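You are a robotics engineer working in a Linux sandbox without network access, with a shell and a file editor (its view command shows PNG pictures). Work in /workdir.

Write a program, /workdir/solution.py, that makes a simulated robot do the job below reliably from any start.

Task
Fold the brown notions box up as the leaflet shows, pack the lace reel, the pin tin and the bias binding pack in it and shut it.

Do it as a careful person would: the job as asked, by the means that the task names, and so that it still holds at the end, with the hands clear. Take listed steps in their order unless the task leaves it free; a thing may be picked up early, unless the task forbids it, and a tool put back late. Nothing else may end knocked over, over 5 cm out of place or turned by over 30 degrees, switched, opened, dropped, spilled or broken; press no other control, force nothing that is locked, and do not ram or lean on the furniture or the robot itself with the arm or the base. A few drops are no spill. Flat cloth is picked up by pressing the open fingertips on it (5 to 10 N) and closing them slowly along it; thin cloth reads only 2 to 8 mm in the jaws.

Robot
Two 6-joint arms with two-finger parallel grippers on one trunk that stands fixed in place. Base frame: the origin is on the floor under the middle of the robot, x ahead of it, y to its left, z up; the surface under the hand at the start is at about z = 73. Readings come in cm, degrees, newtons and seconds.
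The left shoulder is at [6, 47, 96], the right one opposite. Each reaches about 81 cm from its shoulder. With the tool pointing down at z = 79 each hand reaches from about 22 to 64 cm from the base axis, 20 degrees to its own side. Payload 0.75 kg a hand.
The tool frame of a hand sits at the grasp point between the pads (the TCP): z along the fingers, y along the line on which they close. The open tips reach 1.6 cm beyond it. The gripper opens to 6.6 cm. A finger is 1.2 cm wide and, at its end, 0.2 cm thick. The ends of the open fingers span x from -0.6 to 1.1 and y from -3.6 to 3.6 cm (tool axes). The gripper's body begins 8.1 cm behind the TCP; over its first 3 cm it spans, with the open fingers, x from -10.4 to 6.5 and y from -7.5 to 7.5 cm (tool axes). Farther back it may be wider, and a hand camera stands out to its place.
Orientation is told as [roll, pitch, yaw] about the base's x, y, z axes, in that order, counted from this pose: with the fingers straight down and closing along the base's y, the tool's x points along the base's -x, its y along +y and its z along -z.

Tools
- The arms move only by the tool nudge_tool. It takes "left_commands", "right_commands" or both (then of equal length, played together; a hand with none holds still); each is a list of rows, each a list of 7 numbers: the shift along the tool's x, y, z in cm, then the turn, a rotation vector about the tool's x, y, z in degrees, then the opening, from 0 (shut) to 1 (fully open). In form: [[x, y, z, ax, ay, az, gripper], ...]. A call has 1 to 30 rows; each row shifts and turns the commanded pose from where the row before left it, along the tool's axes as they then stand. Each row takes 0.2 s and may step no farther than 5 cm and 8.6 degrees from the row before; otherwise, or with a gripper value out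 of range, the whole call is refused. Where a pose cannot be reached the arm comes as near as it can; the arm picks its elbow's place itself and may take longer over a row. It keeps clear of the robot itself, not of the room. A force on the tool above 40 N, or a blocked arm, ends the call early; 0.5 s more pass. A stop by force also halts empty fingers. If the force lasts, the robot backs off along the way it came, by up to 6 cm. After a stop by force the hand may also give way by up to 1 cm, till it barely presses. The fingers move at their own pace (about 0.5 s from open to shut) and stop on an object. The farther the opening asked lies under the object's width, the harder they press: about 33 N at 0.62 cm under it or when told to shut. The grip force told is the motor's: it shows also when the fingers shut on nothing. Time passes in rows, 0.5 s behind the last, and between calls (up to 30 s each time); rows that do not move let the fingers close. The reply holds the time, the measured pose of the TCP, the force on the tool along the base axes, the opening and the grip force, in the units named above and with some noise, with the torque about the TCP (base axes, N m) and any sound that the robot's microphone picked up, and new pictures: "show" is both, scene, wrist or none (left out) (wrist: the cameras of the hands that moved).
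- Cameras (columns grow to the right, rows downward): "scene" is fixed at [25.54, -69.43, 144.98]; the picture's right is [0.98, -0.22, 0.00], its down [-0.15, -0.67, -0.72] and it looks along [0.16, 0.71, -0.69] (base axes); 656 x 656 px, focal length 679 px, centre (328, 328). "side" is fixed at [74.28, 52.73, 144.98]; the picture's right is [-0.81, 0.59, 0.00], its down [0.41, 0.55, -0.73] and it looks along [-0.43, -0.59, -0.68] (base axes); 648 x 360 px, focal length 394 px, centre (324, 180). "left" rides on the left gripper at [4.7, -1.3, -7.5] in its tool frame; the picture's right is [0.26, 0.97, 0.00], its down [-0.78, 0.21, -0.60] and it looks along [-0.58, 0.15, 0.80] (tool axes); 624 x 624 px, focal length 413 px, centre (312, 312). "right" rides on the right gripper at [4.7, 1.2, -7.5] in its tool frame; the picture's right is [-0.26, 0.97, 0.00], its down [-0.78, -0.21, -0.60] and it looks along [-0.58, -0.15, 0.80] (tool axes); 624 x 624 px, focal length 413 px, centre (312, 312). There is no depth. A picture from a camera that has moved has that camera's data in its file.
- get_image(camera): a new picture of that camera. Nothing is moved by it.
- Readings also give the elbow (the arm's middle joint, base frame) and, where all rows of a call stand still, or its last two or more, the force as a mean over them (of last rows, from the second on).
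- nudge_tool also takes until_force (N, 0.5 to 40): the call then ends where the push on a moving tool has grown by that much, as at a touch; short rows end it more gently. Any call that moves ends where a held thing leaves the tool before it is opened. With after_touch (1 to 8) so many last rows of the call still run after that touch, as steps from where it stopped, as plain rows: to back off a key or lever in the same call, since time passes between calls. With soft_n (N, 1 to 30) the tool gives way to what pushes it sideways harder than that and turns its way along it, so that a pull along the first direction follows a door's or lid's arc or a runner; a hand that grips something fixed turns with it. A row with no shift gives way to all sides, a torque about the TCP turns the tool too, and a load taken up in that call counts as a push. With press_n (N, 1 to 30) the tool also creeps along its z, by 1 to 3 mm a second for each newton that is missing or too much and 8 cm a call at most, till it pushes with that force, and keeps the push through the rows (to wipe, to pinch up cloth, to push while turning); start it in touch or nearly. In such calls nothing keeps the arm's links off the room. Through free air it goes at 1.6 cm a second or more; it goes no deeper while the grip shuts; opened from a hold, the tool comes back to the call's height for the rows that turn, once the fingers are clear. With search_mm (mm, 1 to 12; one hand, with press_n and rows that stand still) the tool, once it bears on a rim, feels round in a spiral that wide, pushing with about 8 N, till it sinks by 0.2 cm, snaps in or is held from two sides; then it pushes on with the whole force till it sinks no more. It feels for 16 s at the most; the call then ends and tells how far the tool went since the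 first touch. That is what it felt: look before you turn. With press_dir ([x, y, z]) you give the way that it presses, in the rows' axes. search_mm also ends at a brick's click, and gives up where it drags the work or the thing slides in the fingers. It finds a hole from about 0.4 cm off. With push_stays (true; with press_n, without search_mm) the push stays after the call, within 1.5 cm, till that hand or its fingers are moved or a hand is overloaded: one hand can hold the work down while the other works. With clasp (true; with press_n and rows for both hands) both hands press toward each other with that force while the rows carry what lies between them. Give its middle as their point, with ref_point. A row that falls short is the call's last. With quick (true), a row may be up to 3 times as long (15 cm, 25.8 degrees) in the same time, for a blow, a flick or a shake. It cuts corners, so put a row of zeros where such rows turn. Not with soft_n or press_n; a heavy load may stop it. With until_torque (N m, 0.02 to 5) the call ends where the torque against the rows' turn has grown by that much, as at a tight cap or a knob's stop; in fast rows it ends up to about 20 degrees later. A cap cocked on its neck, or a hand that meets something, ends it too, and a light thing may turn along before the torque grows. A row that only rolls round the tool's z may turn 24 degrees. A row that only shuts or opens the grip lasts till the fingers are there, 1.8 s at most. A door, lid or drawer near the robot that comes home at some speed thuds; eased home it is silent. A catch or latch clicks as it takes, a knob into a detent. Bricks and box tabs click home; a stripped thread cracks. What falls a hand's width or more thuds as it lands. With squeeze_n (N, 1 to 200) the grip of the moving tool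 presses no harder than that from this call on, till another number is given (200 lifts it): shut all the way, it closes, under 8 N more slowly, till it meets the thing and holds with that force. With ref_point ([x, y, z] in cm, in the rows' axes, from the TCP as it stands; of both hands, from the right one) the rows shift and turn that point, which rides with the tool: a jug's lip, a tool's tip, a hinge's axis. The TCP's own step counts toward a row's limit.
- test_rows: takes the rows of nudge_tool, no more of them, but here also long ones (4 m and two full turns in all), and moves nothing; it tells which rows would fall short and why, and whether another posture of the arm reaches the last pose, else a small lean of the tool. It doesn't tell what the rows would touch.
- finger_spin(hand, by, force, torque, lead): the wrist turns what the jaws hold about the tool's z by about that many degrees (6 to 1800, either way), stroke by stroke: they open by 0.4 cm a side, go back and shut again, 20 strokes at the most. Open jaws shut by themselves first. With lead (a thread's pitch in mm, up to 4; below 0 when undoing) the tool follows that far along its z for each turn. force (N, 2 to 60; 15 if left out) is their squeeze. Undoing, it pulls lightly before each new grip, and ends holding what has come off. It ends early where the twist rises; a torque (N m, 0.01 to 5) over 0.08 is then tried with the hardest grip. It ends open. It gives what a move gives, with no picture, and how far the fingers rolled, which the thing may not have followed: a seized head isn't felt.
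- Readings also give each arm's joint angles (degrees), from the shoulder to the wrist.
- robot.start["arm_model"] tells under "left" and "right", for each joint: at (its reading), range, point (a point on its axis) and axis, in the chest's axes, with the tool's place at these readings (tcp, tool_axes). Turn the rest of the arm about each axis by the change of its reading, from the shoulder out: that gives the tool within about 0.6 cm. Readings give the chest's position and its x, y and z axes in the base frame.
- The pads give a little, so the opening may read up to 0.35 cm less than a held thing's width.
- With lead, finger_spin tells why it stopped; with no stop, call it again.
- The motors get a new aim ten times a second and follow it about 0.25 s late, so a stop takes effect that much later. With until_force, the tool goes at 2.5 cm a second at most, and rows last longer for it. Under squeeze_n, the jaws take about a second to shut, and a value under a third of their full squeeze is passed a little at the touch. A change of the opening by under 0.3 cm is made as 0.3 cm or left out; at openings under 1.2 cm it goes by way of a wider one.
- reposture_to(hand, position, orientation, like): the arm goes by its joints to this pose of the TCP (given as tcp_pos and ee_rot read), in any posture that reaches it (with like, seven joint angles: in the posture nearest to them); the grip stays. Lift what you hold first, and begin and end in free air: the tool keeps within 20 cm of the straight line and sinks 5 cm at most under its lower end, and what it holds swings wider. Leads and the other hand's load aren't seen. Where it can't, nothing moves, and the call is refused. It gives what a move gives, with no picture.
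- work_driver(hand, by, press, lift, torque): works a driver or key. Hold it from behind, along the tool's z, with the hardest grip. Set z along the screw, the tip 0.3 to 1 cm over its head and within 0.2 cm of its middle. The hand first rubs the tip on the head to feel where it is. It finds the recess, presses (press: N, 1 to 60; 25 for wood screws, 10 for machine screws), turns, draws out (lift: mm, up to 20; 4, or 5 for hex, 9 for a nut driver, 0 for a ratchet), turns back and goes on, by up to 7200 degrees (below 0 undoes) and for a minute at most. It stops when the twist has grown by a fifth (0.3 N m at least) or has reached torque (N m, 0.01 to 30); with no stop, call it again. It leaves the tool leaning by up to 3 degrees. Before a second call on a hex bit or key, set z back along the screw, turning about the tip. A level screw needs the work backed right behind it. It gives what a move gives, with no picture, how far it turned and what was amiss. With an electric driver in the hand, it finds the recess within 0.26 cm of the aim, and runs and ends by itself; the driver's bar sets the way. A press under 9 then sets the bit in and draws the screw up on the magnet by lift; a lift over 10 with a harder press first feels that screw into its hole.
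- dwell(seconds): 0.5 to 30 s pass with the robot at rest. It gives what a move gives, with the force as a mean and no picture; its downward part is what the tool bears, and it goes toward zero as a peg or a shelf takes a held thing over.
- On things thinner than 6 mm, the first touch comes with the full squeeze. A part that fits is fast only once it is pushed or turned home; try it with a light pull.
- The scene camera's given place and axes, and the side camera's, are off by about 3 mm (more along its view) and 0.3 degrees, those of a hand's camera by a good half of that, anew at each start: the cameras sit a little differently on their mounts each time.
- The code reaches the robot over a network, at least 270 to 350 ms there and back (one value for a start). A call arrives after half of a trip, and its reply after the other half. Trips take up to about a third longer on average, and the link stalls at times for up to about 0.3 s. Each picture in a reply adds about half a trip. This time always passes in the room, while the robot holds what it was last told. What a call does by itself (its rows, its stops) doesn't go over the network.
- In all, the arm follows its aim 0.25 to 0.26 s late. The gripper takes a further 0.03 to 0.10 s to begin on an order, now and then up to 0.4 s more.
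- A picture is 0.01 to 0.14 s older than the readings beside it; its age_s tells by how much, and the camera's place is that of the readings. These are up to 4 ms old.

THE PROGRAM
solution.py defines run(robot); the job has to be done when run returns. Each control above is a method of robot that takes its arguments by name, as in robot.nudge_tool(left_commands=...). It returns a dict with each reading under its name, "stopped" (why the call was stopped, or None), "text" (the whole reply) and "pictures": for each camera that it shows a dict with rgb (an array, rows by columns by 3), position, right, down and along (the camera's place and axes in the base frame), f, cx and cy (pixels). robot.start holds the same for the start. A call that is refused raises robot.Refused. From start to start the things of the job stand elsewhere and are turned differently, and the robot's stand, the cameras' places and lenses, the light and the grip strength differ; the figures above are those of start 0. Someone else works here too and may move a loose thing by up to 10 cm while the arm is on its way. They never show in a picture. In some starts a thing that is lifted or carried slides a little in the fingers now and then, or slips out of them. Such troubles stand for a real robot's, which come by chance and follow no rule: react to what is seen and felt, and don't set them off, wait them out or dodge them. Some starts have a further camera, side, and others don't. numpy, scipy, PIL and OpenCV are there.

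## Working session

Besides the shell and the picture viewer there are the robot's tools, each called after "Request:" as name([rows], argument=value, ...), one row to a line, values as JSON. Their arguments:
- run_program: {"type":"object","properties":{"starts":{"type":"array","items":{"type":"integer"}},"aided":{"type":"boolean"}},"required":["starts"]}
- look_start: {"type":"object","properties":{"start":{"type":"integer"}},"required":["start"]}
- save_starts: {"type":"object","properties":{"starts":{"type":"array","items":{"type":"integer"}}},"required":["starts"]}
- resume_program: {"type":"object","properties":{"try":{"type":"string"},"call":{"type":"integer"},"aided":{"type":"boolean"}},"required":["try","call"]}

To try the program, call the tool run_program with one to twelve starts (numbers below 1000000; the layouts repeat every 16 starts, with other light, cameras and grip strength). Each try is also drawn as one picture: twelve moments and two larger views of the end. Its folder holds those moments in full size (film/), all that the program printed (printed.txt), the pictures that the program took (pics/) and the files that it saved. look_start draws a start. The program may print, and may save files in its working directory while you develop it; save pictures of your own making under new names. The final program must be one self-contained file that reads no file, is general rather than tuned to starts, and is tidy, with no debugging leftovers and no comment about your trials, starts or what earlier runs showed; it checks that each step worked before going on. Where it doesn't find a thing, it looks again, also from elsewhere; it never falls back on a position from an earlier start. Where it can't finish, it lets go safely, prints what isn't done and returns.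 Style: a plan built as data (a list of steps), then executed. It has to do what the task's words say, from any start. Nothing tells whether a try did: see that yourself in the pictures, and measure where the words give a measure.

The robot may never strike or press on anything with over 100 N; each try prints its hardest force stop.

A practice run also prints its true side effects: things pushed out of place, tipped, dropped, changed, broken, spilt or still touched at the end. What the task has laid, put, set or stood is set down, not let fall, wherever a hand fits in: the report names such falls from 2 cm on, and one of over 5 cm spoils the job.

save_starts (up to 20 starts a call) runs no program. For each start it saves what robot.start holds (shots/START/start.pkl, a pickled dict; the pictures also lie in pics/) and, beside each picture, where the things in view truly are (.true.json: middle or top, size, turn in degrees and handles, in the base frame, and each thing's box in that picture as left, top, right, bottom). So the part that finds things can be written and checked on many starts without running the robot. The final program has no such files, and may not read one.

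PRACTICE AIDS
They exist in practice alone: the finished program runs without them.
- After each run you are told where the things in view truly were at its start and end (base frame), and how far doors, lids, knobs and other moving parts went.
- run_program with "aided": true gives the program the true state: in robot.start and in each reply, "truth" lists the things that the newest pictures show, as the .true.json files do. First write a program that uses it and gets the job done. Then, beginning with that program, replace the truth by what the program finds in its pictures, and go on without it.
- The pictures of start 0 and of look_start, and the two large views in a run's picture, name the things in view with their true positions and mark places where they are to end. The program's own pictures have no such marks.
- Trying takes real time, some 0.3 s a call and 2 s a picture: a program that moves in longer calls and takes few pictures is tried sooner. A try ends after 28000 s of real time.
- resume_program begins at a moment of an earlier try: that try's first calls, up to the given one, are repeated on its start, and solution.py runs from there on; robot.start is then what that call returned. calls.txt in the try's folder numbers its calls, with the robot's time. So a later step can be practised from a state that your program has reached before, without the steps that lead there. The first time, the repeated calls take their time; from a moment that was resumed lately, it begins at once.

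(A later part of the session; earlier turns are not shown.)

```bash
cd /workdir && cat src/50_job.py src/60_goods.py src/90_plan.py src/dev_log.py
```

```text
# ---------------------------------------------------------------------------------- looking

SIGHT = unit([-0.4, 0, 0.92])  # the clearest line of sight of a hand camera, in tool axes
EYE = np.array([4.7, 0, -7.5])

# roll of the tool, lean along the arm, lean across it, distance of the camera
CALIBRATION_VIEWS = [(0, 0, 0, 30), (75, 10, 0, 24), (40, -10, -15, 24), (0, 15, -28, 27),
                     (0, 25, 0, 29), (0, 12, 28, 27), (-75, 10, 0, 24), (-125, 20, 0, 27)]
SURVEY_SPOTS = [(46, 32), (60, 30), (36, 42), (54, 46), (36, 22), (62, 14)]


class Job:
    """What is known of the box and the goods, and which hand has which part."""

    def __init__(self, robot):
        self.link = Link(robot)
        self.arms = self.link.arms
        self.box = None
        self.calibrated = False
        self.goods = {}  # where each thing lies on the table
        self.packed = set()
        self.table = None  # the points of the table top that are bare
        self.holding = {}  # the arms that hold the box, and how
        self.clicks = 0

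    @property
    def way(self):
        """1 if the lid lies toward the robot's left, else -1."""
        return 1 if self.box.backward[1] > 0 else -1

    @property
    def front(self):
        """The arm on the side of the front wall."""
        return self.arms[self.way > 0]

    @property
    def back(self):
        return self.arms[self.way < 0]

    def station(self, spot):
        """The place of a box that stands square to the robot, its floor at x and at y toward the lid."""
        return np.array([spot[0], self.way * spot[1], 90 - 90 * self.way])


def arm_axes(arm, point, lean=0.0, sideways=0.0, roll=0.0):
    """Tool axes that lean away from the shoulder, and sideways, on the way to a point."""
    ahead = unit((point - arm.shoulder) * [1, 1, 0])
    axes = tool_axes(-UP, np.cross(UP, ahead))
    return turn(ahead * sideways * arm.side) @ axes @ turn(-Y * lean) @ turn(UP * roll * arm.side)


def looking_at(arm, point, axes, distance):
    """The aim from which the open hand's camera sees a point, or as near to it as the arm reaches."""
    aim = Aim(point - axes @ (EYE + distance * SIGHT), axes, OPEN, np.zeros(6))
    inward = unit((arm.shoulder - point) * [1, 1, 0])
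    while arm.stretch(aim) > 57:
        aim = aim.shifted(inward)
    return aim


def least_lean(arm, plan, leans=range(0, 50, 5), stretch=56.5):
    """The first lean for which the arm reaches all the aims of a plan."""
    for lean in leans:
        if arm.reaches(plan(lean), stretch):
            return lean
    raise Trouble(f"the work is out of the {arm.name} hand's reach")


def rest(job, *arms, height=90):
    for arm in arms or job.arms:
        job.holding.pop(arm, None)
        arm.travel(Aim(np.array([30, 33 * arm.side, 99.0]), FINGERS_DOWN, OPEN, np.zeros(6)), height)


def fits(box, views):
    gain, counted = box_agreement(box, views)
    return counted > 25 and gain > 0.55 * counted


def see(job, views, *names, swing=35):
    """Bring the place of the box, and the angles of the named creases, up to date."""
    def follow(box):
        box = search_place(box, views, box.place + grid(span(1.6, 0.4), span(1.6, 0.4), span(6, 1.5)), 0.3)
        for name in names:
            box = search_angle(box, views, name, max(0, box[name] - swing), min(box[name] + swing, 130))
        return fit_box(box, views, loose=names)

    box = follow(job.box)
    if not fits(box, views):
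        wide = views + job.link.fixed_views()
        box = search_place(job.box, wide, job.box.place + grid(span(13, 1), span(13, 1), span(45, 5)), 0.9)
        box = follow(box)
    job.box = box
    return fits(box, views)


def look(job, arm, point, *names, axes=None, distance=21.0, height=82.0, swing=35):
    """Look at a point of the box, and from farther off if what is seen there does not fit."""
    for farther, roll in ((0, 0), (8, 25), (12, -25)):
        tool = arm_axes(arm, point) if axes is None else axes
        arm.travel(looking_at(arm, point, tool @ turn(UP * roll), distance + farther), height)
        if see(job, [arm.picture()], *names, swing=swing):
            return
    raise Trouble("the box is not seen as expected")


def calibrate(job):
    """Find the blank, look at it from several sides with each hand, and learn the arms' errors."""
    rest(job)
    fixed = job.link.fixed_views()
    box, views = find_blank(fixed), []
    for arm in job.arms:
        spot = min((box.point("floor", 0, v) for v in (-6, 17)), key=lambda p: np.linalg.norm(p - arm.shoulder))
        spot[0] = min(spot[0], 44)
        for roll, lean, sideways, distance in CALIBRATION_VIEWS:
            aim = looking_at(arm, spot, arm_axes(arm, spot, lean, sideways, roll), distance)
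            if arm.reaches([aim]):
                arm.travel(aim)
                views.append(arm.picture())
        rest(job, arm)
    job.box = fit_calibration(box, job.arms, views)
    job.calibrated = sum(fits(job.box, [view]) for view in views) >= len(views) - 1


def survey(job):
    """Look over the table until all goods that are not packed have been found, and note where it is bare."""
    views, job.goods = [], {}
    for number, (x, y) in enumerate(SURVEY_SPOTS):
        for arm in job.arms:
            if arm not in job.holding:
                spot = np.array([x, y * arm.side, TABLE])
                arm.travel(looking_at(arm, spot, arm_axes(arm, spot), 34), 92)
                views.append(arm.picture())
        fresh = views[-len(job.arms):] + (job.link.fixed_views() if number == 1 else [])
        for name, view in itertools.product(GOODS, fresh):
            if name not in job.goods and name not in job.packed:
                place = spot_good(GOODS[name], view)
                if place is not None:
                    job.goods[name] = place
        views += fresh[len(job.arms):]
        if number and len(job.goods) + len(job.packed) == len(GOODS):
            break
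    points = grid(np.arange(20, 76.0), np.arange(-60, 61.0), [TABLE])
    job.table = points[bare_table(views, points), :2]
    rest(job, *(arm for arm in job.arms if arm not in job.holding))


# ---------------------------------------------------------------------------------- handling the goods

FRONT_STATION, WING_STATION, LAST_STATION = (38.0, -12.0), (38.0, -7.0), (38.0, 0.0)
PACKING_LEAN = 15
GRIP_DEPTH = 1.2

Grasp = namedtuple("Grasp", "arm direction lean")


def gripping(good, foot, direction, lean, width=0.0):
    """The aim that has the jaws across a thing that stands on this point; the tool leans in a direction."""
    ahead = heading(direction)
    axes = tool_axes(ahead * sin(lean) - UP * cos(lean), np.cross(UP, ahead))
    point = foot + (good.height - GRIP_DEPTH + 0.6 * sin(lean)) * UP + 0.5 * sin(lean) * ahead
    return fingertip(point, axes).opened(width)


def foot_of(place):
    return np.array([*place[:2], TABLE])


def radius(good):
    return good.width / 2 if is_round(good) else np.hypot(good.length, good.width) / 2


def choose_grasp(job, name, leans):
    """The most upright grasp within reach whose fingers stay clear of the other goods, or None."""
    good, place = GOODS[name], job.goods[name]
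    foot, options = foot_of(place), []
    for arm in job.arms:
        radial = atan(*(foot - arm.shoulder)[1::-1])
        if is_round(good):
            directions = [(radial + skew, abs(skew) / 30) for skew in range(-90, 91, 15)]
        else:
            directions = [(place[2] + half + skew, abs(skew) * 3 + abs(wrap(place[2] + half - radial)) / 30)
                          for half in (0, 180) for skew in (0, -10, 10, -20, 20)]
        for (direction, cost), lean in itertools.product(directions, leans):
            aim = gripping(good, foot, direction, lean)
            if arm.reaches([aim, aim.raised(6)], 58):
                fingers = foot[:2] + np.outer((-4, 4), aim.axes[:2, 1])
                room = min([np.linalg.norm(fingers - other[:2], axis=1).min() - radius(GOODS[key])
                            for key, other in job.goods.items() if key != name], default=9)
                options.append((cost + lean + 20 * max(0, 1.5 - room) + arm.stretch(aim) / 10,
                                Grasp(arm, direction, lean)))
    return min(options, key=lambda option: option[0])[1] if options else None


def pick_up(job, name, leans, height):
    """Look at a thing from close by, take it and lift it. Gives the grasp."""
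    good = GOODS[name]
    for _ in range(4):
        if name not in job.goods:
            survey(job)
        grasp = choose_grasp(job, name, leans) if name in job.goods else None
        if grasp is None:
            raise Trouble(f"the {name} is not found within reach")
        arm, expected = grasp.arm, job.goods.pop(name)
        aim = gripping(good, foot_of(expected), *grasp[1:], OPEN)
        arm.travel(looking_at(arm, foot_of(expected) + good.height * UP, aim.axes, 18), height)
        place = spot_good(good, arm.picture())
        if place is not None:
            job.goods[name] = place
            if np.linalg.norm((place - expected)[:2]) < 2 and (is_round(good) or abs(sin(place[2] - expected[2])) < 0.3):
                break
    else:
        raise Trouble(f"the {name} does not stay where it was seen")
    grasp = grasp._replace(direction=grasp.direction + (0 if is_round(good) else wrap(2 * (place[2] - expected[2])) / 2))
    aim = gripping(good, foot_of(job.goods.pop(name)), *grasp[1:], OPEN)
    arm.go(aim.raised(3), aim, step=2)
    arm.go(*[aim.opened(0)] * 7, squeeze_n=10)
    arm.go(aim.opened(0).raised(2))
    if not has(arm, good):
        if arm.width > 1:
            arm.go(aim.opened(0), *[aim] * 3)
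        arm.go(aim.raised(6))
        raise Trouble(f"the {name} is not in the hand")
    return grasp


def has(arm, good):
    return abs(arm.width - good.width) < 0.6


def set_down(name, grasp, foot, height):
    """Carry the thing over, lower it on to this point and let go."""
    good, arm = GOODS[name], grasp.arm
    aim = gripping(good, foot - 0.05 * UP, *grasp[1:])
    arm.travel(aim.raised(min(6.5, height - foot[2])), height)
    if has(arm, good):
        arm.go(aim.raised(1.5), step=2)
    if not has(arm, good):
        raise Trouble(f"the {name} has slipped from the hand")
    arm.go(aim.raised(0.5), aim)
    free = aim.opened(good.width + 0.7)
    arm.go(*[free] * 3, free.raised(1.5), free.raised(6.5), step=2)


def clearance(job, points):
    """How far points of the table are from all ground that the box will cover."""
    boxes = [job.box, job.box.moved(job.station(FRONT_STATION))]
    last = job.box.moved(job.station(LAST_STATION))
    grounds = [np.vstack([box.footprint() for box in boxes]),
               [last.point("floor", u, v)[:2] for u in (-12.5, 12.5) for v in (-12, 28)]]
    hulls = [cv2.convexHull(np.float32(ground)) for ground in grounds]
    return np.array([min(-cv2.pointPolygonTest(hull, (float(x), float(y)), True) for hull in hulls) for x, y in points])


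def in_the_way(job, name):
    """Whether a thing lies where the box has to go, or too far off to be packed from there."""
    return (name not in job.goods or clearance(job, [job.goods[name][:2]])[0] < radius(GOODS[name]) + 1.5
            or choose_grasp(job, name, [PACKING_LEAN]) is None)


def parking_spot(job, name, arm, origin):
    """The bare spot clear of the box's way, and easy to reach, that lies nearest to where the thing was."""
    size = radius(GOODS[name])
    own = grid(span(size + 1, 1), span(size + 1, 1)) + np.rint(origin[:2])
    table = np.unique(np.vstack([job.table, own[np.linalg.norm(own - origin[:2], axis=1) < size + 1]]), axis=0)
    reach = np.linalg.norm(table - arm.shoulder[:2], axis=1)
    disc = (np.linalg.norm(grid(span(9, 1), span(9, 1)), axis=1) <= size + 1.5).sum()
    bare = cKDTree(table).query_ball_point(table, size + 1.5, return_length=True) / disc
    room = np.min([np.linalg.norm(table - other[:2], axis=1) - radius(GOODS[key]) - size
                   for key, other in job.goods.items()] + [np.full(len(table), 9.0)], 0)
    cost = (np.linalg.norm(table - origin[:2], axis=1) + 300 * (1 - bare) + 20 * np.maximum(0, 3 - room)
            + 20 * np.maximum(0, size + 2.5 - clearance(job, table)) + 20 * np.maximum(0, reach - 57))
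    job.table = table
    return foot_of(table[np.argmin(cost)])


def move_aside(job, name):
    if name not in job.goods:
        return survey(job)
    origin = job.goods[name]
    grasp = pick_up(job, name, range(PACKING_LEAN, 50, 5), 82)
    spot = parking_spot(job, name, grasp.arm, origin)
    grasp = grasp._replace(direction=atan(*(spot - grasp.arm.shoulder)[1::-1]))
    set_down(name, grasp, spot, 79)
    grasp.arm.travel(looking_at(grasp.arm, spot, grasp.arm.aim().axes, 20))
    place = spot_good(GOODS[name], grasp.arm.picture())
    if place is not None:
        job.goods[name] = place


# ---------------------------------------------------------------------------------- the plan

Step = namedtuple("Step", "title action done tries")


def for_each(names, title, action, done, tries):
    return [Step(title.format(name), partial(action, name=name), partial(done, name=name), tries) for name in names]


def stands(least):
    return lambda job, name: job.box[name] >= least


PLAN = [
    Step("find the blank", calibrate, lambda job: job.calibrated, 3),
    Step("find the goods", survey, lambda job: len(job.goods) == len(GOODS), 2),
    *for_each(GOODS, "get the {} out of the way", move_aside, lambda job, name: not in_the_way(job, name), 4),
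    Step("lay the blank ready", slide_blank, lambda job: stands_at(job, FRONT_STATION), 5),
    *for_each(("right side", "left side"), "fold the {} up", raise_side, stands(78), 9),
    *for_each(("right front ear", "left front ear", "right back ear", "left back ear"),
              "fold the {} in", fold_ear, stands(72), 3),
    Step("crease the inner wall", crease_inner_wall, lambda job: job.box["wall top"] > 28, 8),
    Step("fold the front wall up", raise_front_wall, lambda job: job.box["front wall"] > 30, 3),
    Step("roll the inner wall over", roll_inner_wall, lambda job: job.box["front wall"] > 78, 4),
    Step("lock the tabs", press_wall_top, lambda job: job.clicks >= 2, 3),
]


def back_off(job):
    """Free every hand that does not hold the box, and lift it clear."""
    for arm in job.arms:
        if arm not in job.holding:
            with suppress(Trouble):
                aim, arm.steady = arm.aim().free(), False
                aim = aim.opened(min(OPEN, arm.width + 1.5))
                arm.go(aim, aim, aim, aim.shifted(-3 * aim.axes[:, 2]), squeeze_n=200)
            with suppress(Trouble):
                arm.rise(88)


def carry_out(job, step):
    for _ in range(step.tries):
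        if step.done(job):
            return True
        try:
            step.action(job)
        except Trouble as trouble:
            print(f"{step.title}: {trouble}")
            back_off(job)
    return step.done(job)


def execute(job, plan):
    for number, step in enumerate(plan):
        if not carry_out(job, step):
            print("Not done: " + "; ".join(step.title for step in plan[number:]))
            break
    else:
        print("The box is folded, packed and shut.")
    job.holding.clear()
    back_off(job)
    with suppress(Trouble):
        rest(job)


def run(robot):
    execute(Job(robot), PLAN)


# ---- development only
import pickle, time, sys, base64, zlib, traceback
np.set_printoptions(precision=2, suppress=True, linewidth=220)
SHORT={'left side':'LS','right side':'RS','left front ear':'LF','right front ear':'RF','left back ear':'LB','right back ear':'RB','front wall':'FW','wall top':'WT','inner wall':'IW','back wall':'BW','lid':'LID','left wing':'LW','right wing':'RW','flap':'FL'}
class Dev: n=0; truth={}; log=None; tag=''; now={}; job=None; states={}; last={}; gauge=None; step=0; start=None; stop=None; seen={}
_call=Link.call
def call(self,control,**kw):
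    Dev.n+=1
    try: r=_call(self,control,**kw)
    except Trouble: Dev.n-=1; raise
    ex=[l for l in r['text'].split('\n') if l.startswith(('stopped','heard')) or 'out of reach' in l] if control!='test_rows' else []
    ex=[e[:110] for e in ex if 'left the tool' not in e or Dev.tag.startswith(('get','pack'))]
    if ex: print(f'   #{Dev.n}',*ex)
    if r.get('pictures'):
        t=r.get('truth') or []
        t=t.get('things',t) if isinstance(t,dict) else t
        Dev.now={x['name'].replace('brown notions box','').strip().replace('lid flap','flap').replace('lid wing','wing') or 'box':x for x in t}; Dev.truth.update(Dev.now); Dev.seen.update(Dev.now)
        if Dev.log is None: Dev.log=open('log.pkl','wb')
        j=Dev.job
        pickle.dump(dict(n=Dev.n,tag=Dev.tag,rd={k:v for k,v in self.readings.items() if k not in('pictures','truth','text')},pics={k:{a:b for a,b in p.items() if a!='rgb'} for k,p in r['pictures'].items()},truth=Dev.now,errors=[a.errors for a in self.arms],shift=[a.camera_shift for a in self.arms],box=(j.box.place,j.box.angles) if j and j.box else None),Dev.log); Dev.log.flush()
    return r
Link.call=call
def compare(job,tag=''):
    b=job.box; T=Dev.seen; Dev.seen={}; d=''
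    if b is None: return
    if 'box' in T:
        d=b.place-[*T['box']['centre'][:2],T['box']['yaw']]; d[2]=(d[2]+90)%180-90; d=d.round(1)
    o=[]
    for k,s in SHORT.items():
        t=T[k]['now'] if k in T else None; bad=t is not None and abs(t-b[k])>3.5
        if bad or abs(b[k]-Dev.last.get(k,0))>3: o.append(f'{s}={b[k]:.0f}'+(f'/{t:.0f}' if t is not None else '')+'!'*bad); Dev.last[k]=b[k]
    print(f"{tag} #{Dev.n} t={job.link.readings['time_s']:.0f}",b.place.round(1),d,*o)
def peek(job,cam,tag=''):
    job.link.call('get_image',camera=cam); print('   peek',tag,Dev.n,*(f"{s}={Dev.now[k]['now']:.0f}" for k,s in SHORT.items() if k in Dev.now and abs(Dev.now[k]['now']-job.box[k])>2.5),Dev.now.get('box',{}).get('centre'),Dev.now.get('box',{}).get('yaw'))
def snapshot(job):
    A=[{k:v for k,v in a.__dict__.items() if k!='link'} for a in job.arms]
    J={k:v for k,v in job.__dict__.items() if k not in('link','arms','holding','box')}
    return dict(n=Dev.n,step=Dev.tag,arms=A,job=J,box=job.box and (job.box.place,job.box.angles),holding={a.name:v for a,v in job.holding.items()},model={k:job.link.readings[k] for k in('arm_model','chest position')},cams=list(job.link.robot.start['pictures']))
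class Stop(Exception): pass
_carry=carry_out
def carry_out(job,step):
    if Dev.stop and step.title.startswith(Dev.stop): raise Stop
    def act(job):
        Dev.tag=step.title; Dev.states[Dev.n]=pickle.dumps(snapshot(job)); pickle.dump(Dev.states,open('states.pkl','wb')); n=Dev.n
        try: step.action(job)
        finally: compare(job,f'{n}:{step.title[:26]}')
    return _carry(job,step._replace(action=act))
class Resumed:
    def __init__(s,r,S): s._r=r; s.start={**r.start,**S['model'],'pictures':dict.fromkeys(S['cams'])}
    def __getattr__(s,k): return getattr(s._r,k)
def make_job(robot):
    if not Dev.start: job=Dev.job=Job(robot); return job,0
    S=pickle.loads(zlib.decompress(base64.b64decode(Dev.start))); job=Dev.job=Job(Resumed(robot,S)); Dev.n=S['n']
    for a,d in zip(job.arms,S['arms']): a.__dict__.update(d)
    job.__dict__.update(S['job']); job.box=S['box'] and Box(*S['box']); job.holding={a:S['holding'][a.name] for a in job.arms if a.name in S['holding']}
    if job.box: Dev.last=dict(job.box.angles)
    return job,([s.title for s in PLAN]+[S['step']]).index(S['step'])
def run(robot):
    job,first=make_job(robot)
    try: execute(job,PLAN[first:])
    except Stop: Dev.states[Dev.n]=pickle.dumps(dict(snapshot(job),step=[s.title for s in PLAN if s.title.startswith(Dev.stop)][0])); pickle.dump(Dev.states,open('states.pkl','wb')); print('stop at',Dev.n)
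```

```bash
cd /workdir && cat src/70_front.py src/72_wall.py
```

```text
# ---------------------------------------------------------------------------------- holding the blank

HOLD = 16.0


def pressing(arm, point, lean, force=(0, 0, 0)):
    """Both open fingertips on a point of the card."""
    axes = arm_axes(arm, point, lean)
    return fingertip(point, axes, corner=low_corner(axes), force=force).opened(OPEN)


def hold_lid(job):
    """Press the flat lid on the table, so that the blank stays where it is."""
    arm, point = job.back, job.box.point("lid", 0, 20, SKIN)
    if arm not in job.holding:
        lean = least_lean(arm, lambda lean: [pressing(arm, point, lean)], range(25, 55, 5))
        arm.travel(pressing(arm, point + UP, lean), 78)
        arm.go(pressing(arm, point, lean), pressing(arm, point, lean, HOLD * UP), step=1)
        job.holding[arm] = "lid"


def slide_blank(job):
    """Slide the flat blank to its station under the fingertips of both hands."""
    if job.back not in job.holding:
        look(job, job.back, job.box.point("lid", 0, 20), distance=24)
    start, goal = job.box, job.box.moved(job.station(FRONT_STATION))
    change = goal.place - start.place
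    change[2] = wrap(change[2])
    ways, leans = {}, {}
    for arm, v in ((job.back, 20), (job.front, -5)):
        points = [start.moved(start.place + share * change).point("floor", 0, v, SKIN) for share in (0, 0.5, 1)]
        lean = least_lean(arm, lambda lean: [pressing(arm, point, lean) for point in points], range(25, 55, 5))
        shift = points[-1] - points[0]
        sliding = 13 * (UP - 0.5 * shift / max(1.0, np.linalg.norm(shift)))
        ways[arm] = [pressing(arm, points[0], lean), pressing(arm, points[0], lean, 13 * UP),
                     *(pressing(arm, point, lean, sliding) for point in points),
                     pressing(arm, points[-1], lean, HOLD * UP)]
        job.holding.pop(arm, None)
        arm.travel(ways[arm][0].raised(1.0), 76)
    job.link.move(ways, step=1.2)
    job.holding[job.back] = "lid"
    job.box = goal
    look(job, job.front, goal.point("floor", 0, -5), distance=25)


def stands_at(job, spot, slack=1.0):
    error = job.box.place - job.station(spot)
    return abs(error[0]) < slack and abs(error[1]) < 2 * slack and abs(wrap(error[2])) < 4 * slack


# ---------------------------------------------------------------------------------- creases on the table

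INNER, OUTER = -1, 1


class Crease:
    """A hand at work on a crease that lies level. The jaws close across the crease, the tool rolls
    about it, inward, and it leans along it as far as the reach asks for."""

    def __init__(self, box, arm, name, shift=np.zeros(3)):
        origin, outward = box.hinge(name)
        self.origin, self.outward = origin + shift, unit(outward * [1, 1, 0])
        self.sense = 1 if tool_axes(-UP, self.outward)[:, 0] @ (arm.shoulder - origin) > 0 else -1
        self.length = PANELS[name].length

        def plan(lean):
            self.lean = lean
            return [self.aim(self.point(3, 0), -4)] + [self.aim(self.polar(90 + roll, 3), roll) for roll in (0, 25, 52)]

        self.lean = least_lean(arm, plan)

    def axes(self, roll):
        return (turn(np.cross(self.outward, UP) * roll) @ tool_axes(-UP, self.sense * self.outward)
                @ turn(-Y * self.lean))

    def point(self, out, up):
        return self.origin + out * self.outward + up * UP

    def polar(self, angle, radius, gap=0.0):
        """The point of a panel at this angle, a gap off its middle plane on the outer side."""
        return self.point(radius * cos(angle) + gap * sin(angle), radius * sin(angle) - gap * cos(angle))

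    def aim(self, point, roll, width=0.0, finger=0, force=(0, 0, 0)):
        return fingertip(point, self.axes(roll), width, finger * self.sense, 0.6 * (self.lean > 0), force)

    def planted(self, roll, width, out, up, opening=None, inward=0.0):
        """The inner fingertip over the card's face, with the arm pushing inward."""
        aim = self.aim(self.point(out, SKIN + up), roll, width, INNER, inward * self.outward)
        return aim if opening is None else aim.opened(opening)

    def tip_heights(self, arm):
        """How high the inner and the outer fingertip truly are."""
        position, axes, width, _ = arm.pose()
        return [(position + axes @ [0.6 * (self.lean > 0), finger * self.sense * width / 2, TIP])[2]
                for finger in (INNER, OUTER)]


def catch_flat_edge(arm, crease):
    """Set one fingertip on the card and the other on the table against the panel's edge, and squeeze."""
    def outer(roll, width, beyond):
        return crease.aim(crease.point(crease.length + beyond, SKIN + 0.1), roll, width, OUTER)

    touching = crease.planted(1, OPEN, crease.length + 0.45 - OPEN, 0.3)
    arm.travel(touching.raised(1.2), 76)
    arm.go(touching, step=0.6)
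    arm.steady = True
    arm.press(5, *[touching] * 5)
    card, roll = crease.tip_heights(arm)[0], -4.5
    arm.press(3, *[outer(roll, OPEN, 0.45)] * 6)
    table = crease.tip_heights(arm)[1]
    arm.press(3, *[outer(roll, OPEN - 0.4, -0.2)] * 4)
    for attempt in range(5):
        inner_gap, outer_gap = np.subtract(crease.tip_heights(arm), (card, table))
        if attempt and inner_gap < 0.01 and outer_gap < 0.07:
            break
        roll += np.degrees((inner_gap - max(0, outer_gap - 0.04)) / OPEN) + 0.15 * (inner_gap > 0)
        arm.press(16, *[outer(roll, OPEN - 0.4, -0.1)] * 5)
    width = OPEN - 0.6
    out, up = crease.length - 0.4 - width, 0.1 - width * sin(roll)
    arm.press(20, *[crease.planted(roll, width, out, up, width - 0.5, 6)] * 4, squeeze_n=12)
    return roll, out, up


def catch_raised_edge(arm, crease, angle):
    """Set one fingertip on the card and the other finger against the panel's raised edge, and squeeze."""
    roll = max(-1, np.degrees((crease.length * sin(angle) - 1.1) / OPEN))
    out, up = crease.length * cos(angle) + 0.45 - OPEN, 0.3
    touching = crease.planted(roll, OPEN, out, up)
    arm.travel(touching.raised(2.2), 77)
    arm.go(touching, step=0.6)
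    arm.steady = True
    arm.press(15, *[touching] * 6)
    arm.press(15, *[crease.planted(roll, OPEN - 0.6, out, up, OPEN - 1.2, 6)] * 4, squeeze_n=12)
    return roll, out, up


def pinch_up(job, arm, name, crease, angle):
    """Lift a panel's edge by rolling the hand about a fingertip that holds the card down behind the crease."""
    flat = angle < 3
    roll, out, up = catch_flat_edge(arm, crease) if flat else catch_raised_edge(arm, crease, angle)
    goal, width = min(max(44, angle + 48), 70), arm.width + 0.1
    behind = width - crease.length * cos(angle)

    def chord(angle):
        along, across = behind + crease.length * cos(angle), crease.length * sin(angle)
        return np.hypot(along, across) - 0.1, atan(across, along)

    offset = roll - chord(angle)[1]
    for half in np.split(np.linspace(angle, goal, 17)[1:], 2):
        arm.press(20, *(crease.planted(offset + slope, width, out, up + 0.2 * sin(offset + slope),
                                       chord(half[-1])[0] - 0.6, 6) for width, slope in map(chord, half)))
    roll, width, arm.steady = offset + chord(goal)[1], arm.width, False
    arm.go(crease.planted(roll, width, out, up + 0.2, width - 0.5), *[crease.planted(roll, width + 0.5, out, up + 0.2)] * 2,
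           crease.planted(roll, width + 0.5, out, up + 1.5), crease.planted(roll, OPEN, -1, up + 2.5),
           crease.planted(0, OPEN, -1, 5.5))
    job.box = job.box.bent({name: sprung_back(goal - 4)})


def sprung_back(angle):
    """Roughly where a crease comes to rest that has been bent this far."""
    return 0.585 * (angle - 13)


def let_go(arm, lift=4.0):
    """Open slowly, so that the card springs back without a jerk, and lift."""
    aim = arm.aim().free()
    arm.go(*(aim.opened(width) for width in (2, 3, 4.5, 6, OPEN)), aim.opened(OPEN).raised(lift))


def bend_over(job, arm, name, crease, angle):
    """Take a half raised panel by its faces and bend it well past upright."""
    depth = min(2.4, crease.length * sin(angle) - 0.45)

    def closing(angle):
        edge = crease.polar(angle, crease.length, SKIN)
        width = min(depth * cos(angle) / sin(angle) + 0.3 / sin(angle), (edge - crease.origin) @ crease.outward + 0.2)
        return crease.aim(edge - width / 2 * crease.outward - depth * UP, 0).opened(width - 0.3 if width > 1.6 else 0)

    arm.travel(closing(angle).opened(OPEN), 80)
    arm.go(*map(closing, np.linspace(angle, 90, 9)), closing(90), closing(90), squeeze_n=30)
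    rolls = [*range(0, 51, 10), *range(40, -1, -10)]
    arm.go(*(crease.aim(crease.polar(90 + roll, crease.length - depth), roll) for roll in rolls), squeeze_n=200)
    let_go(arm)
    job.box = job.box.bent({name: sprung_back(138)})


def crush(job, arm, name, crease, angle):
    """Push a raised side down inward with the shut fingertips, as far as its ears allow."""
    def pushing(angle, gap, force=0.0):
        return crease.aim(crease.polar(angle, 4.2, SKIN + gap), 0, force=force * (crease.polar(angle, 0, 1) - crease.origin))

    arm.travel(pushing(angle, 1.3), 81)
    arm.go(*(pushing(angle, 0.3, 3) for angle in (90, 105, 120, 135)), step=1)
    arm.press(18, *[pushing(142, 0.1, 4)] * 8, way=-0.8 * UP - 0.6 * crease.outward, push_stays=False)
    arm.go(*(pushing(angle, 1) for angle in (135, 120, 105, 90, 80)), pushing(75, 2), pushing(75, 2).raised(3), step=1)
    job.box = job.box.bent({name: sprung_back(150)})


def raise_side(job, name):
    """Take a side one stage further toward upright."""
    hold_lid(job)
    arm = job.front

    def crease():
        return Crease(job.box, arm, name, -2 * job.box.backward)

    def inspect():
        look(job, arm, crease().point(1, 0), name, axes=crease().axes(0), distance=23)

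    if job.box[name] < 3:
        inspect()
    angle = job.box[name]
    (pinch_up if angle < 24 else bend_over if angle < 55 else crush)(job, arm, name, crease(), angle)
    inspect()


def finger_reach(axes, way, depth):
    """How far the shut fingers stand out from their tip in a direction, down to a depth from the tip."""
    x, y, z = way @ axes
    return max(abs(x) * (0.6 + 0.33 * d) + abs(y) * (0.2 + 0.43 * d) - z * d for d in (0, depth))


def fold_ear(job, name, arm=None):
    """Sweep an ear inward with the shut fingertips, far enough for it to spring back to square."""
    arm, box = arm or job.front, job.box
    along = 3.1 * np.sign(PANELS[name].hinge[0] * PANELS[name].outward[1])
    farthest = 176 if "back" in name or box[name] > 20 else 162

    def pushing(lean, angle, gap=0.0, force=0.0):
        bent = box.bent({name: angle})
        axes = arm_axes(arm, box.outside(name, 0), lean)
        reach = finger_reach(axes, bent.normal(name), 1.4)
        return fingertip(bent.outside(name, 3.6, reach + gap, along), axes, force=-force * bent.normal(name))

    lean = least_lean(arm, lambda lean: [pushing(lean, angle) for angle in (box[name], 90, 170)], stretch=57.5)
    arm.travel(pushing(lean, box[name], 1.0))
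    arm.go(*(pushing(lean, angle, 0, 1.5) for angle in np.linspace(box[name], farthest, 10)),
           *(pushing(lean, angle, 0.3) for angle in np.linspace(farthest, 90, 6)), pushing(lean, 80, 1.0), step=1.5)
    job.box = box.bent({name: sprung_back(farthest)})
    look(job, arm, job.box.outside(name, 1.5), name, PANELS[name].parent)


# ---------------------------------------------------------------------------------- the front wall

def inspect_front(job, *names, swing=35):
    crease = Crease(job.box, job.front, "front wall")
    look(job, job.front, crease.point(4, 1), *names, axes=crease.axes(0), distance=25, height=85, swing=swing)


def crease_inner_wall(job):
    """Lift the inner wall's edge, then take it at its root and bend both creases of the wall top."""
    hold_lid(job)
    arm = job.front
    if job.box["inner wall"] < 3:
        inspect_front(job, "inner wall")
    if job.box["inner wall"] + job.box["wall top"] < 24:
        pinch_up(job, arm, "inner wall", Crease(job.box, arm, "inner wall"), job.box["inner wall"])
        return inspect_front(job, "inner wall")
    crease = Crease(job.box, arm, "wall top")

    def rolled(roll, width, opening=None, inward=0.0, out=-0.7):
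        return crease.planted(roll, width, out, 0.3 + 0.2 * sin(roll), opening, inward)

    arm.travel(rolled(0, OPEN), 79)
    arm.steady = True
    arm.press(15, *[rolled(0, OPEN)] * 5)
    arm.press(18, *(rolled(0, width, None, 4) for width in np.linspace(6, 3, 6)), squeeze_n=200)
    arm.press(20, *(rolled(0, width, None, 4) for width in (2.6, 2.15, 1.7)))
    arm.press(20, *[rolled(0, 1.55, 1.25, 6)] * 4, squeeze_n=12)
    for rolls, width in ((range(3, 13, 3), 1.4), (range(16, 29, 4), 1.2), (range(32, 53, 4), 1.0)):
        arm.press(20, *(rolled(roll, width, 0, 6) for roll in rolls))
    arm.press(20, *[rolled(52, 0.8, 0, 6, -0.4)] * 6, squeeze_n=200)
    arm.press(15, *(rolled(roll, 0.8, 0, 4, -0.4) for roll in range(45, 9, -7)))
    arm.steady = False
    free = crease.planted(10, 3, -1.3, 0.6)
    arm.go(free, free, free, crease.planted(10, 5, -2, 5))
    job.box = job.box.bent({"wall top": 42, "inner wall": 40})
    inspect_front(job, "inner wall", "wall top", swing=42)


def raise_front_wall(job):
    """Take the inner wall by its faces and draw the front wall upright with it."""
    hold_lid(job)
    arm, box = job.front, job.box
    crease = Crease(box, arm, "front wall")
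    rolled = box["wall top"] + box["inner wall"]

    def carrying(wall, roll, width=0.0):
        bent = box.bent({"front wall": wall, "wall top": roll / 2, "inner wall": roll / 2})
        return crease.aim(bent.outside("inner wall", 2.5, -SKIN), wall + roll - 90).opened(width)

    first = box["front wall"]
    arm.travel(carrying(first, rolled, 4), 81 + 4 * sin(first))
    arm.go(*[carrying(first, rolled)] * 4, squeeze_n=200)
    arm.go(*(carrying(*angles) for angles in ((15, 80), (30, 74), (45, 66), (60, 58), (75, 52), (90, 48))
             if angles[0] > first), step=1)
    arm.go(carrying(75, 58), carrying(60, 70), carrying(47, 80), step=1)
    let_go(arm)
    job.box = box.bent({"front wall": sprung_back(84)})
    inspect_front(job, "front wall", "wall top", "inner wall", swing=20)


def roll_inner_wall(job):
    """Push the wall upright by the inner wall, and squeeze that in over the ears until its tabs catch."""
    hold_lid(job)
    arm, box = job.front, job.box
    crease = Crease(box, arm, "front wall")
    wall, top, inner = (box[name] for name in ("front wall", "wall top", "inner wall"))

    def bent(*angles):
        return box.bent(dict(zip(("front wall", "wall top", "inner wall"), angles)))

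    def leading(wall, more, inward=0.0, down=0.0, gap=0.0):
        point = bent(wall, top + more, inner + more).outside("inner wall", 3.6, gap)
        return fingertip(point, crease.axes(-34), 4.7, INNER * crease.sense, 0, inward * crease.outward + down * UP)

    def clamping(top, inner, distance, inward, down, squeeze):
        ahead = bent(88, top, inner).outside("inner wall", distance)
        behind = bent(88, top, inner).outside("front wall", min(3.3, (ahead - crease.origin)[2]))
        chord = ahead - behind
        axes, width = crease.axes(-atan(chord[2], -chord @ crease.outward)), np.linalg.norm(chord)
        aim = fingertip(behind, axes, width, OUTER * crease.sense, 0, inward * crease.outward + down * UP)
        return aim.opened(max(0, width - 0.12 - squeeze / 53))

    arm.travel(leading(wall, 0, gap=1.5), 85)
    arm.go(leading(55, 2, 1), leading(70, 5, 2, 2), leading(82, 8, 2, 3), step=1)
    for stage in ((58, 56, 3.6, 2, 3, 2), (66, 65, 3.6, 2, 4, 3), (74, 74, 3.6, 3, 5, 5), (78, 82, 3.7, 4, 7, 6)):
        arm.go(clamping(*stage), step=0.4, spin=3)
    arm.go(*(clamping(80, 90 + 2 * row, 3.8 + 0.04 * row, 4, 10, 60) for row in range(6)), squeeze_n=25)
    arm.go(*[clamping(90, 90, 4, 3, 16, 60)] * 4, squeeze_n=200)
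    aim = arm.aim().free()
    arm.go(*[aim.opened(2.5)] * 3, *[aim.opened(6)] * 3, aim.opened(OPEN).raised(6))
    outcomes = [bent(90, 76, 103), bent(*map(sprung_back, (88, 80, 95)))]
    arm.travel(looking_at(arm, crease.point(0, 3), crease.axes(0), 23), 85)
    views = [arm.picture()]
    job.box = max(outcomes, key=lambda box: np.array([1, -0.4]) @ box_agreement(fit_box(box, views, bend=5), views))
    if not see(job, views, "front wall", "wall top", "inner wall", swing=12):
        raise Trouble("the front wall is not seen as expected")


def press_wall_top(job):
    """Press the wall top down, so that the tabs click into their slots."""
    hold_lid(job)
    arm = job.front
    point = job.box.outside("wall top", 0.55)
    axes = tool_axes(-UP, job.box.across * job.way)
    axes = max((axes, axes @ turn(180 * UP)), key=lambda axes: axes[:, 0] @ (arm.shoulder - point))
    aim = fingertip(point + 0.3 * UP, axes).opened(1.5)
    arm.travel(aim)
    arm.steady, job.link.sounds = True, ""
    for force in (8, 16, 25):
        arm.press(force, *[aim] * 6)
    arm.rise(83)
    job.clicks += job.link.sounds.count("click")
    job.box = job.box.bent({"wall top": 90, "inner wall": 90})
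    inspect_front(job, "front wall", "wall top", "inner wall", swing=15)
```

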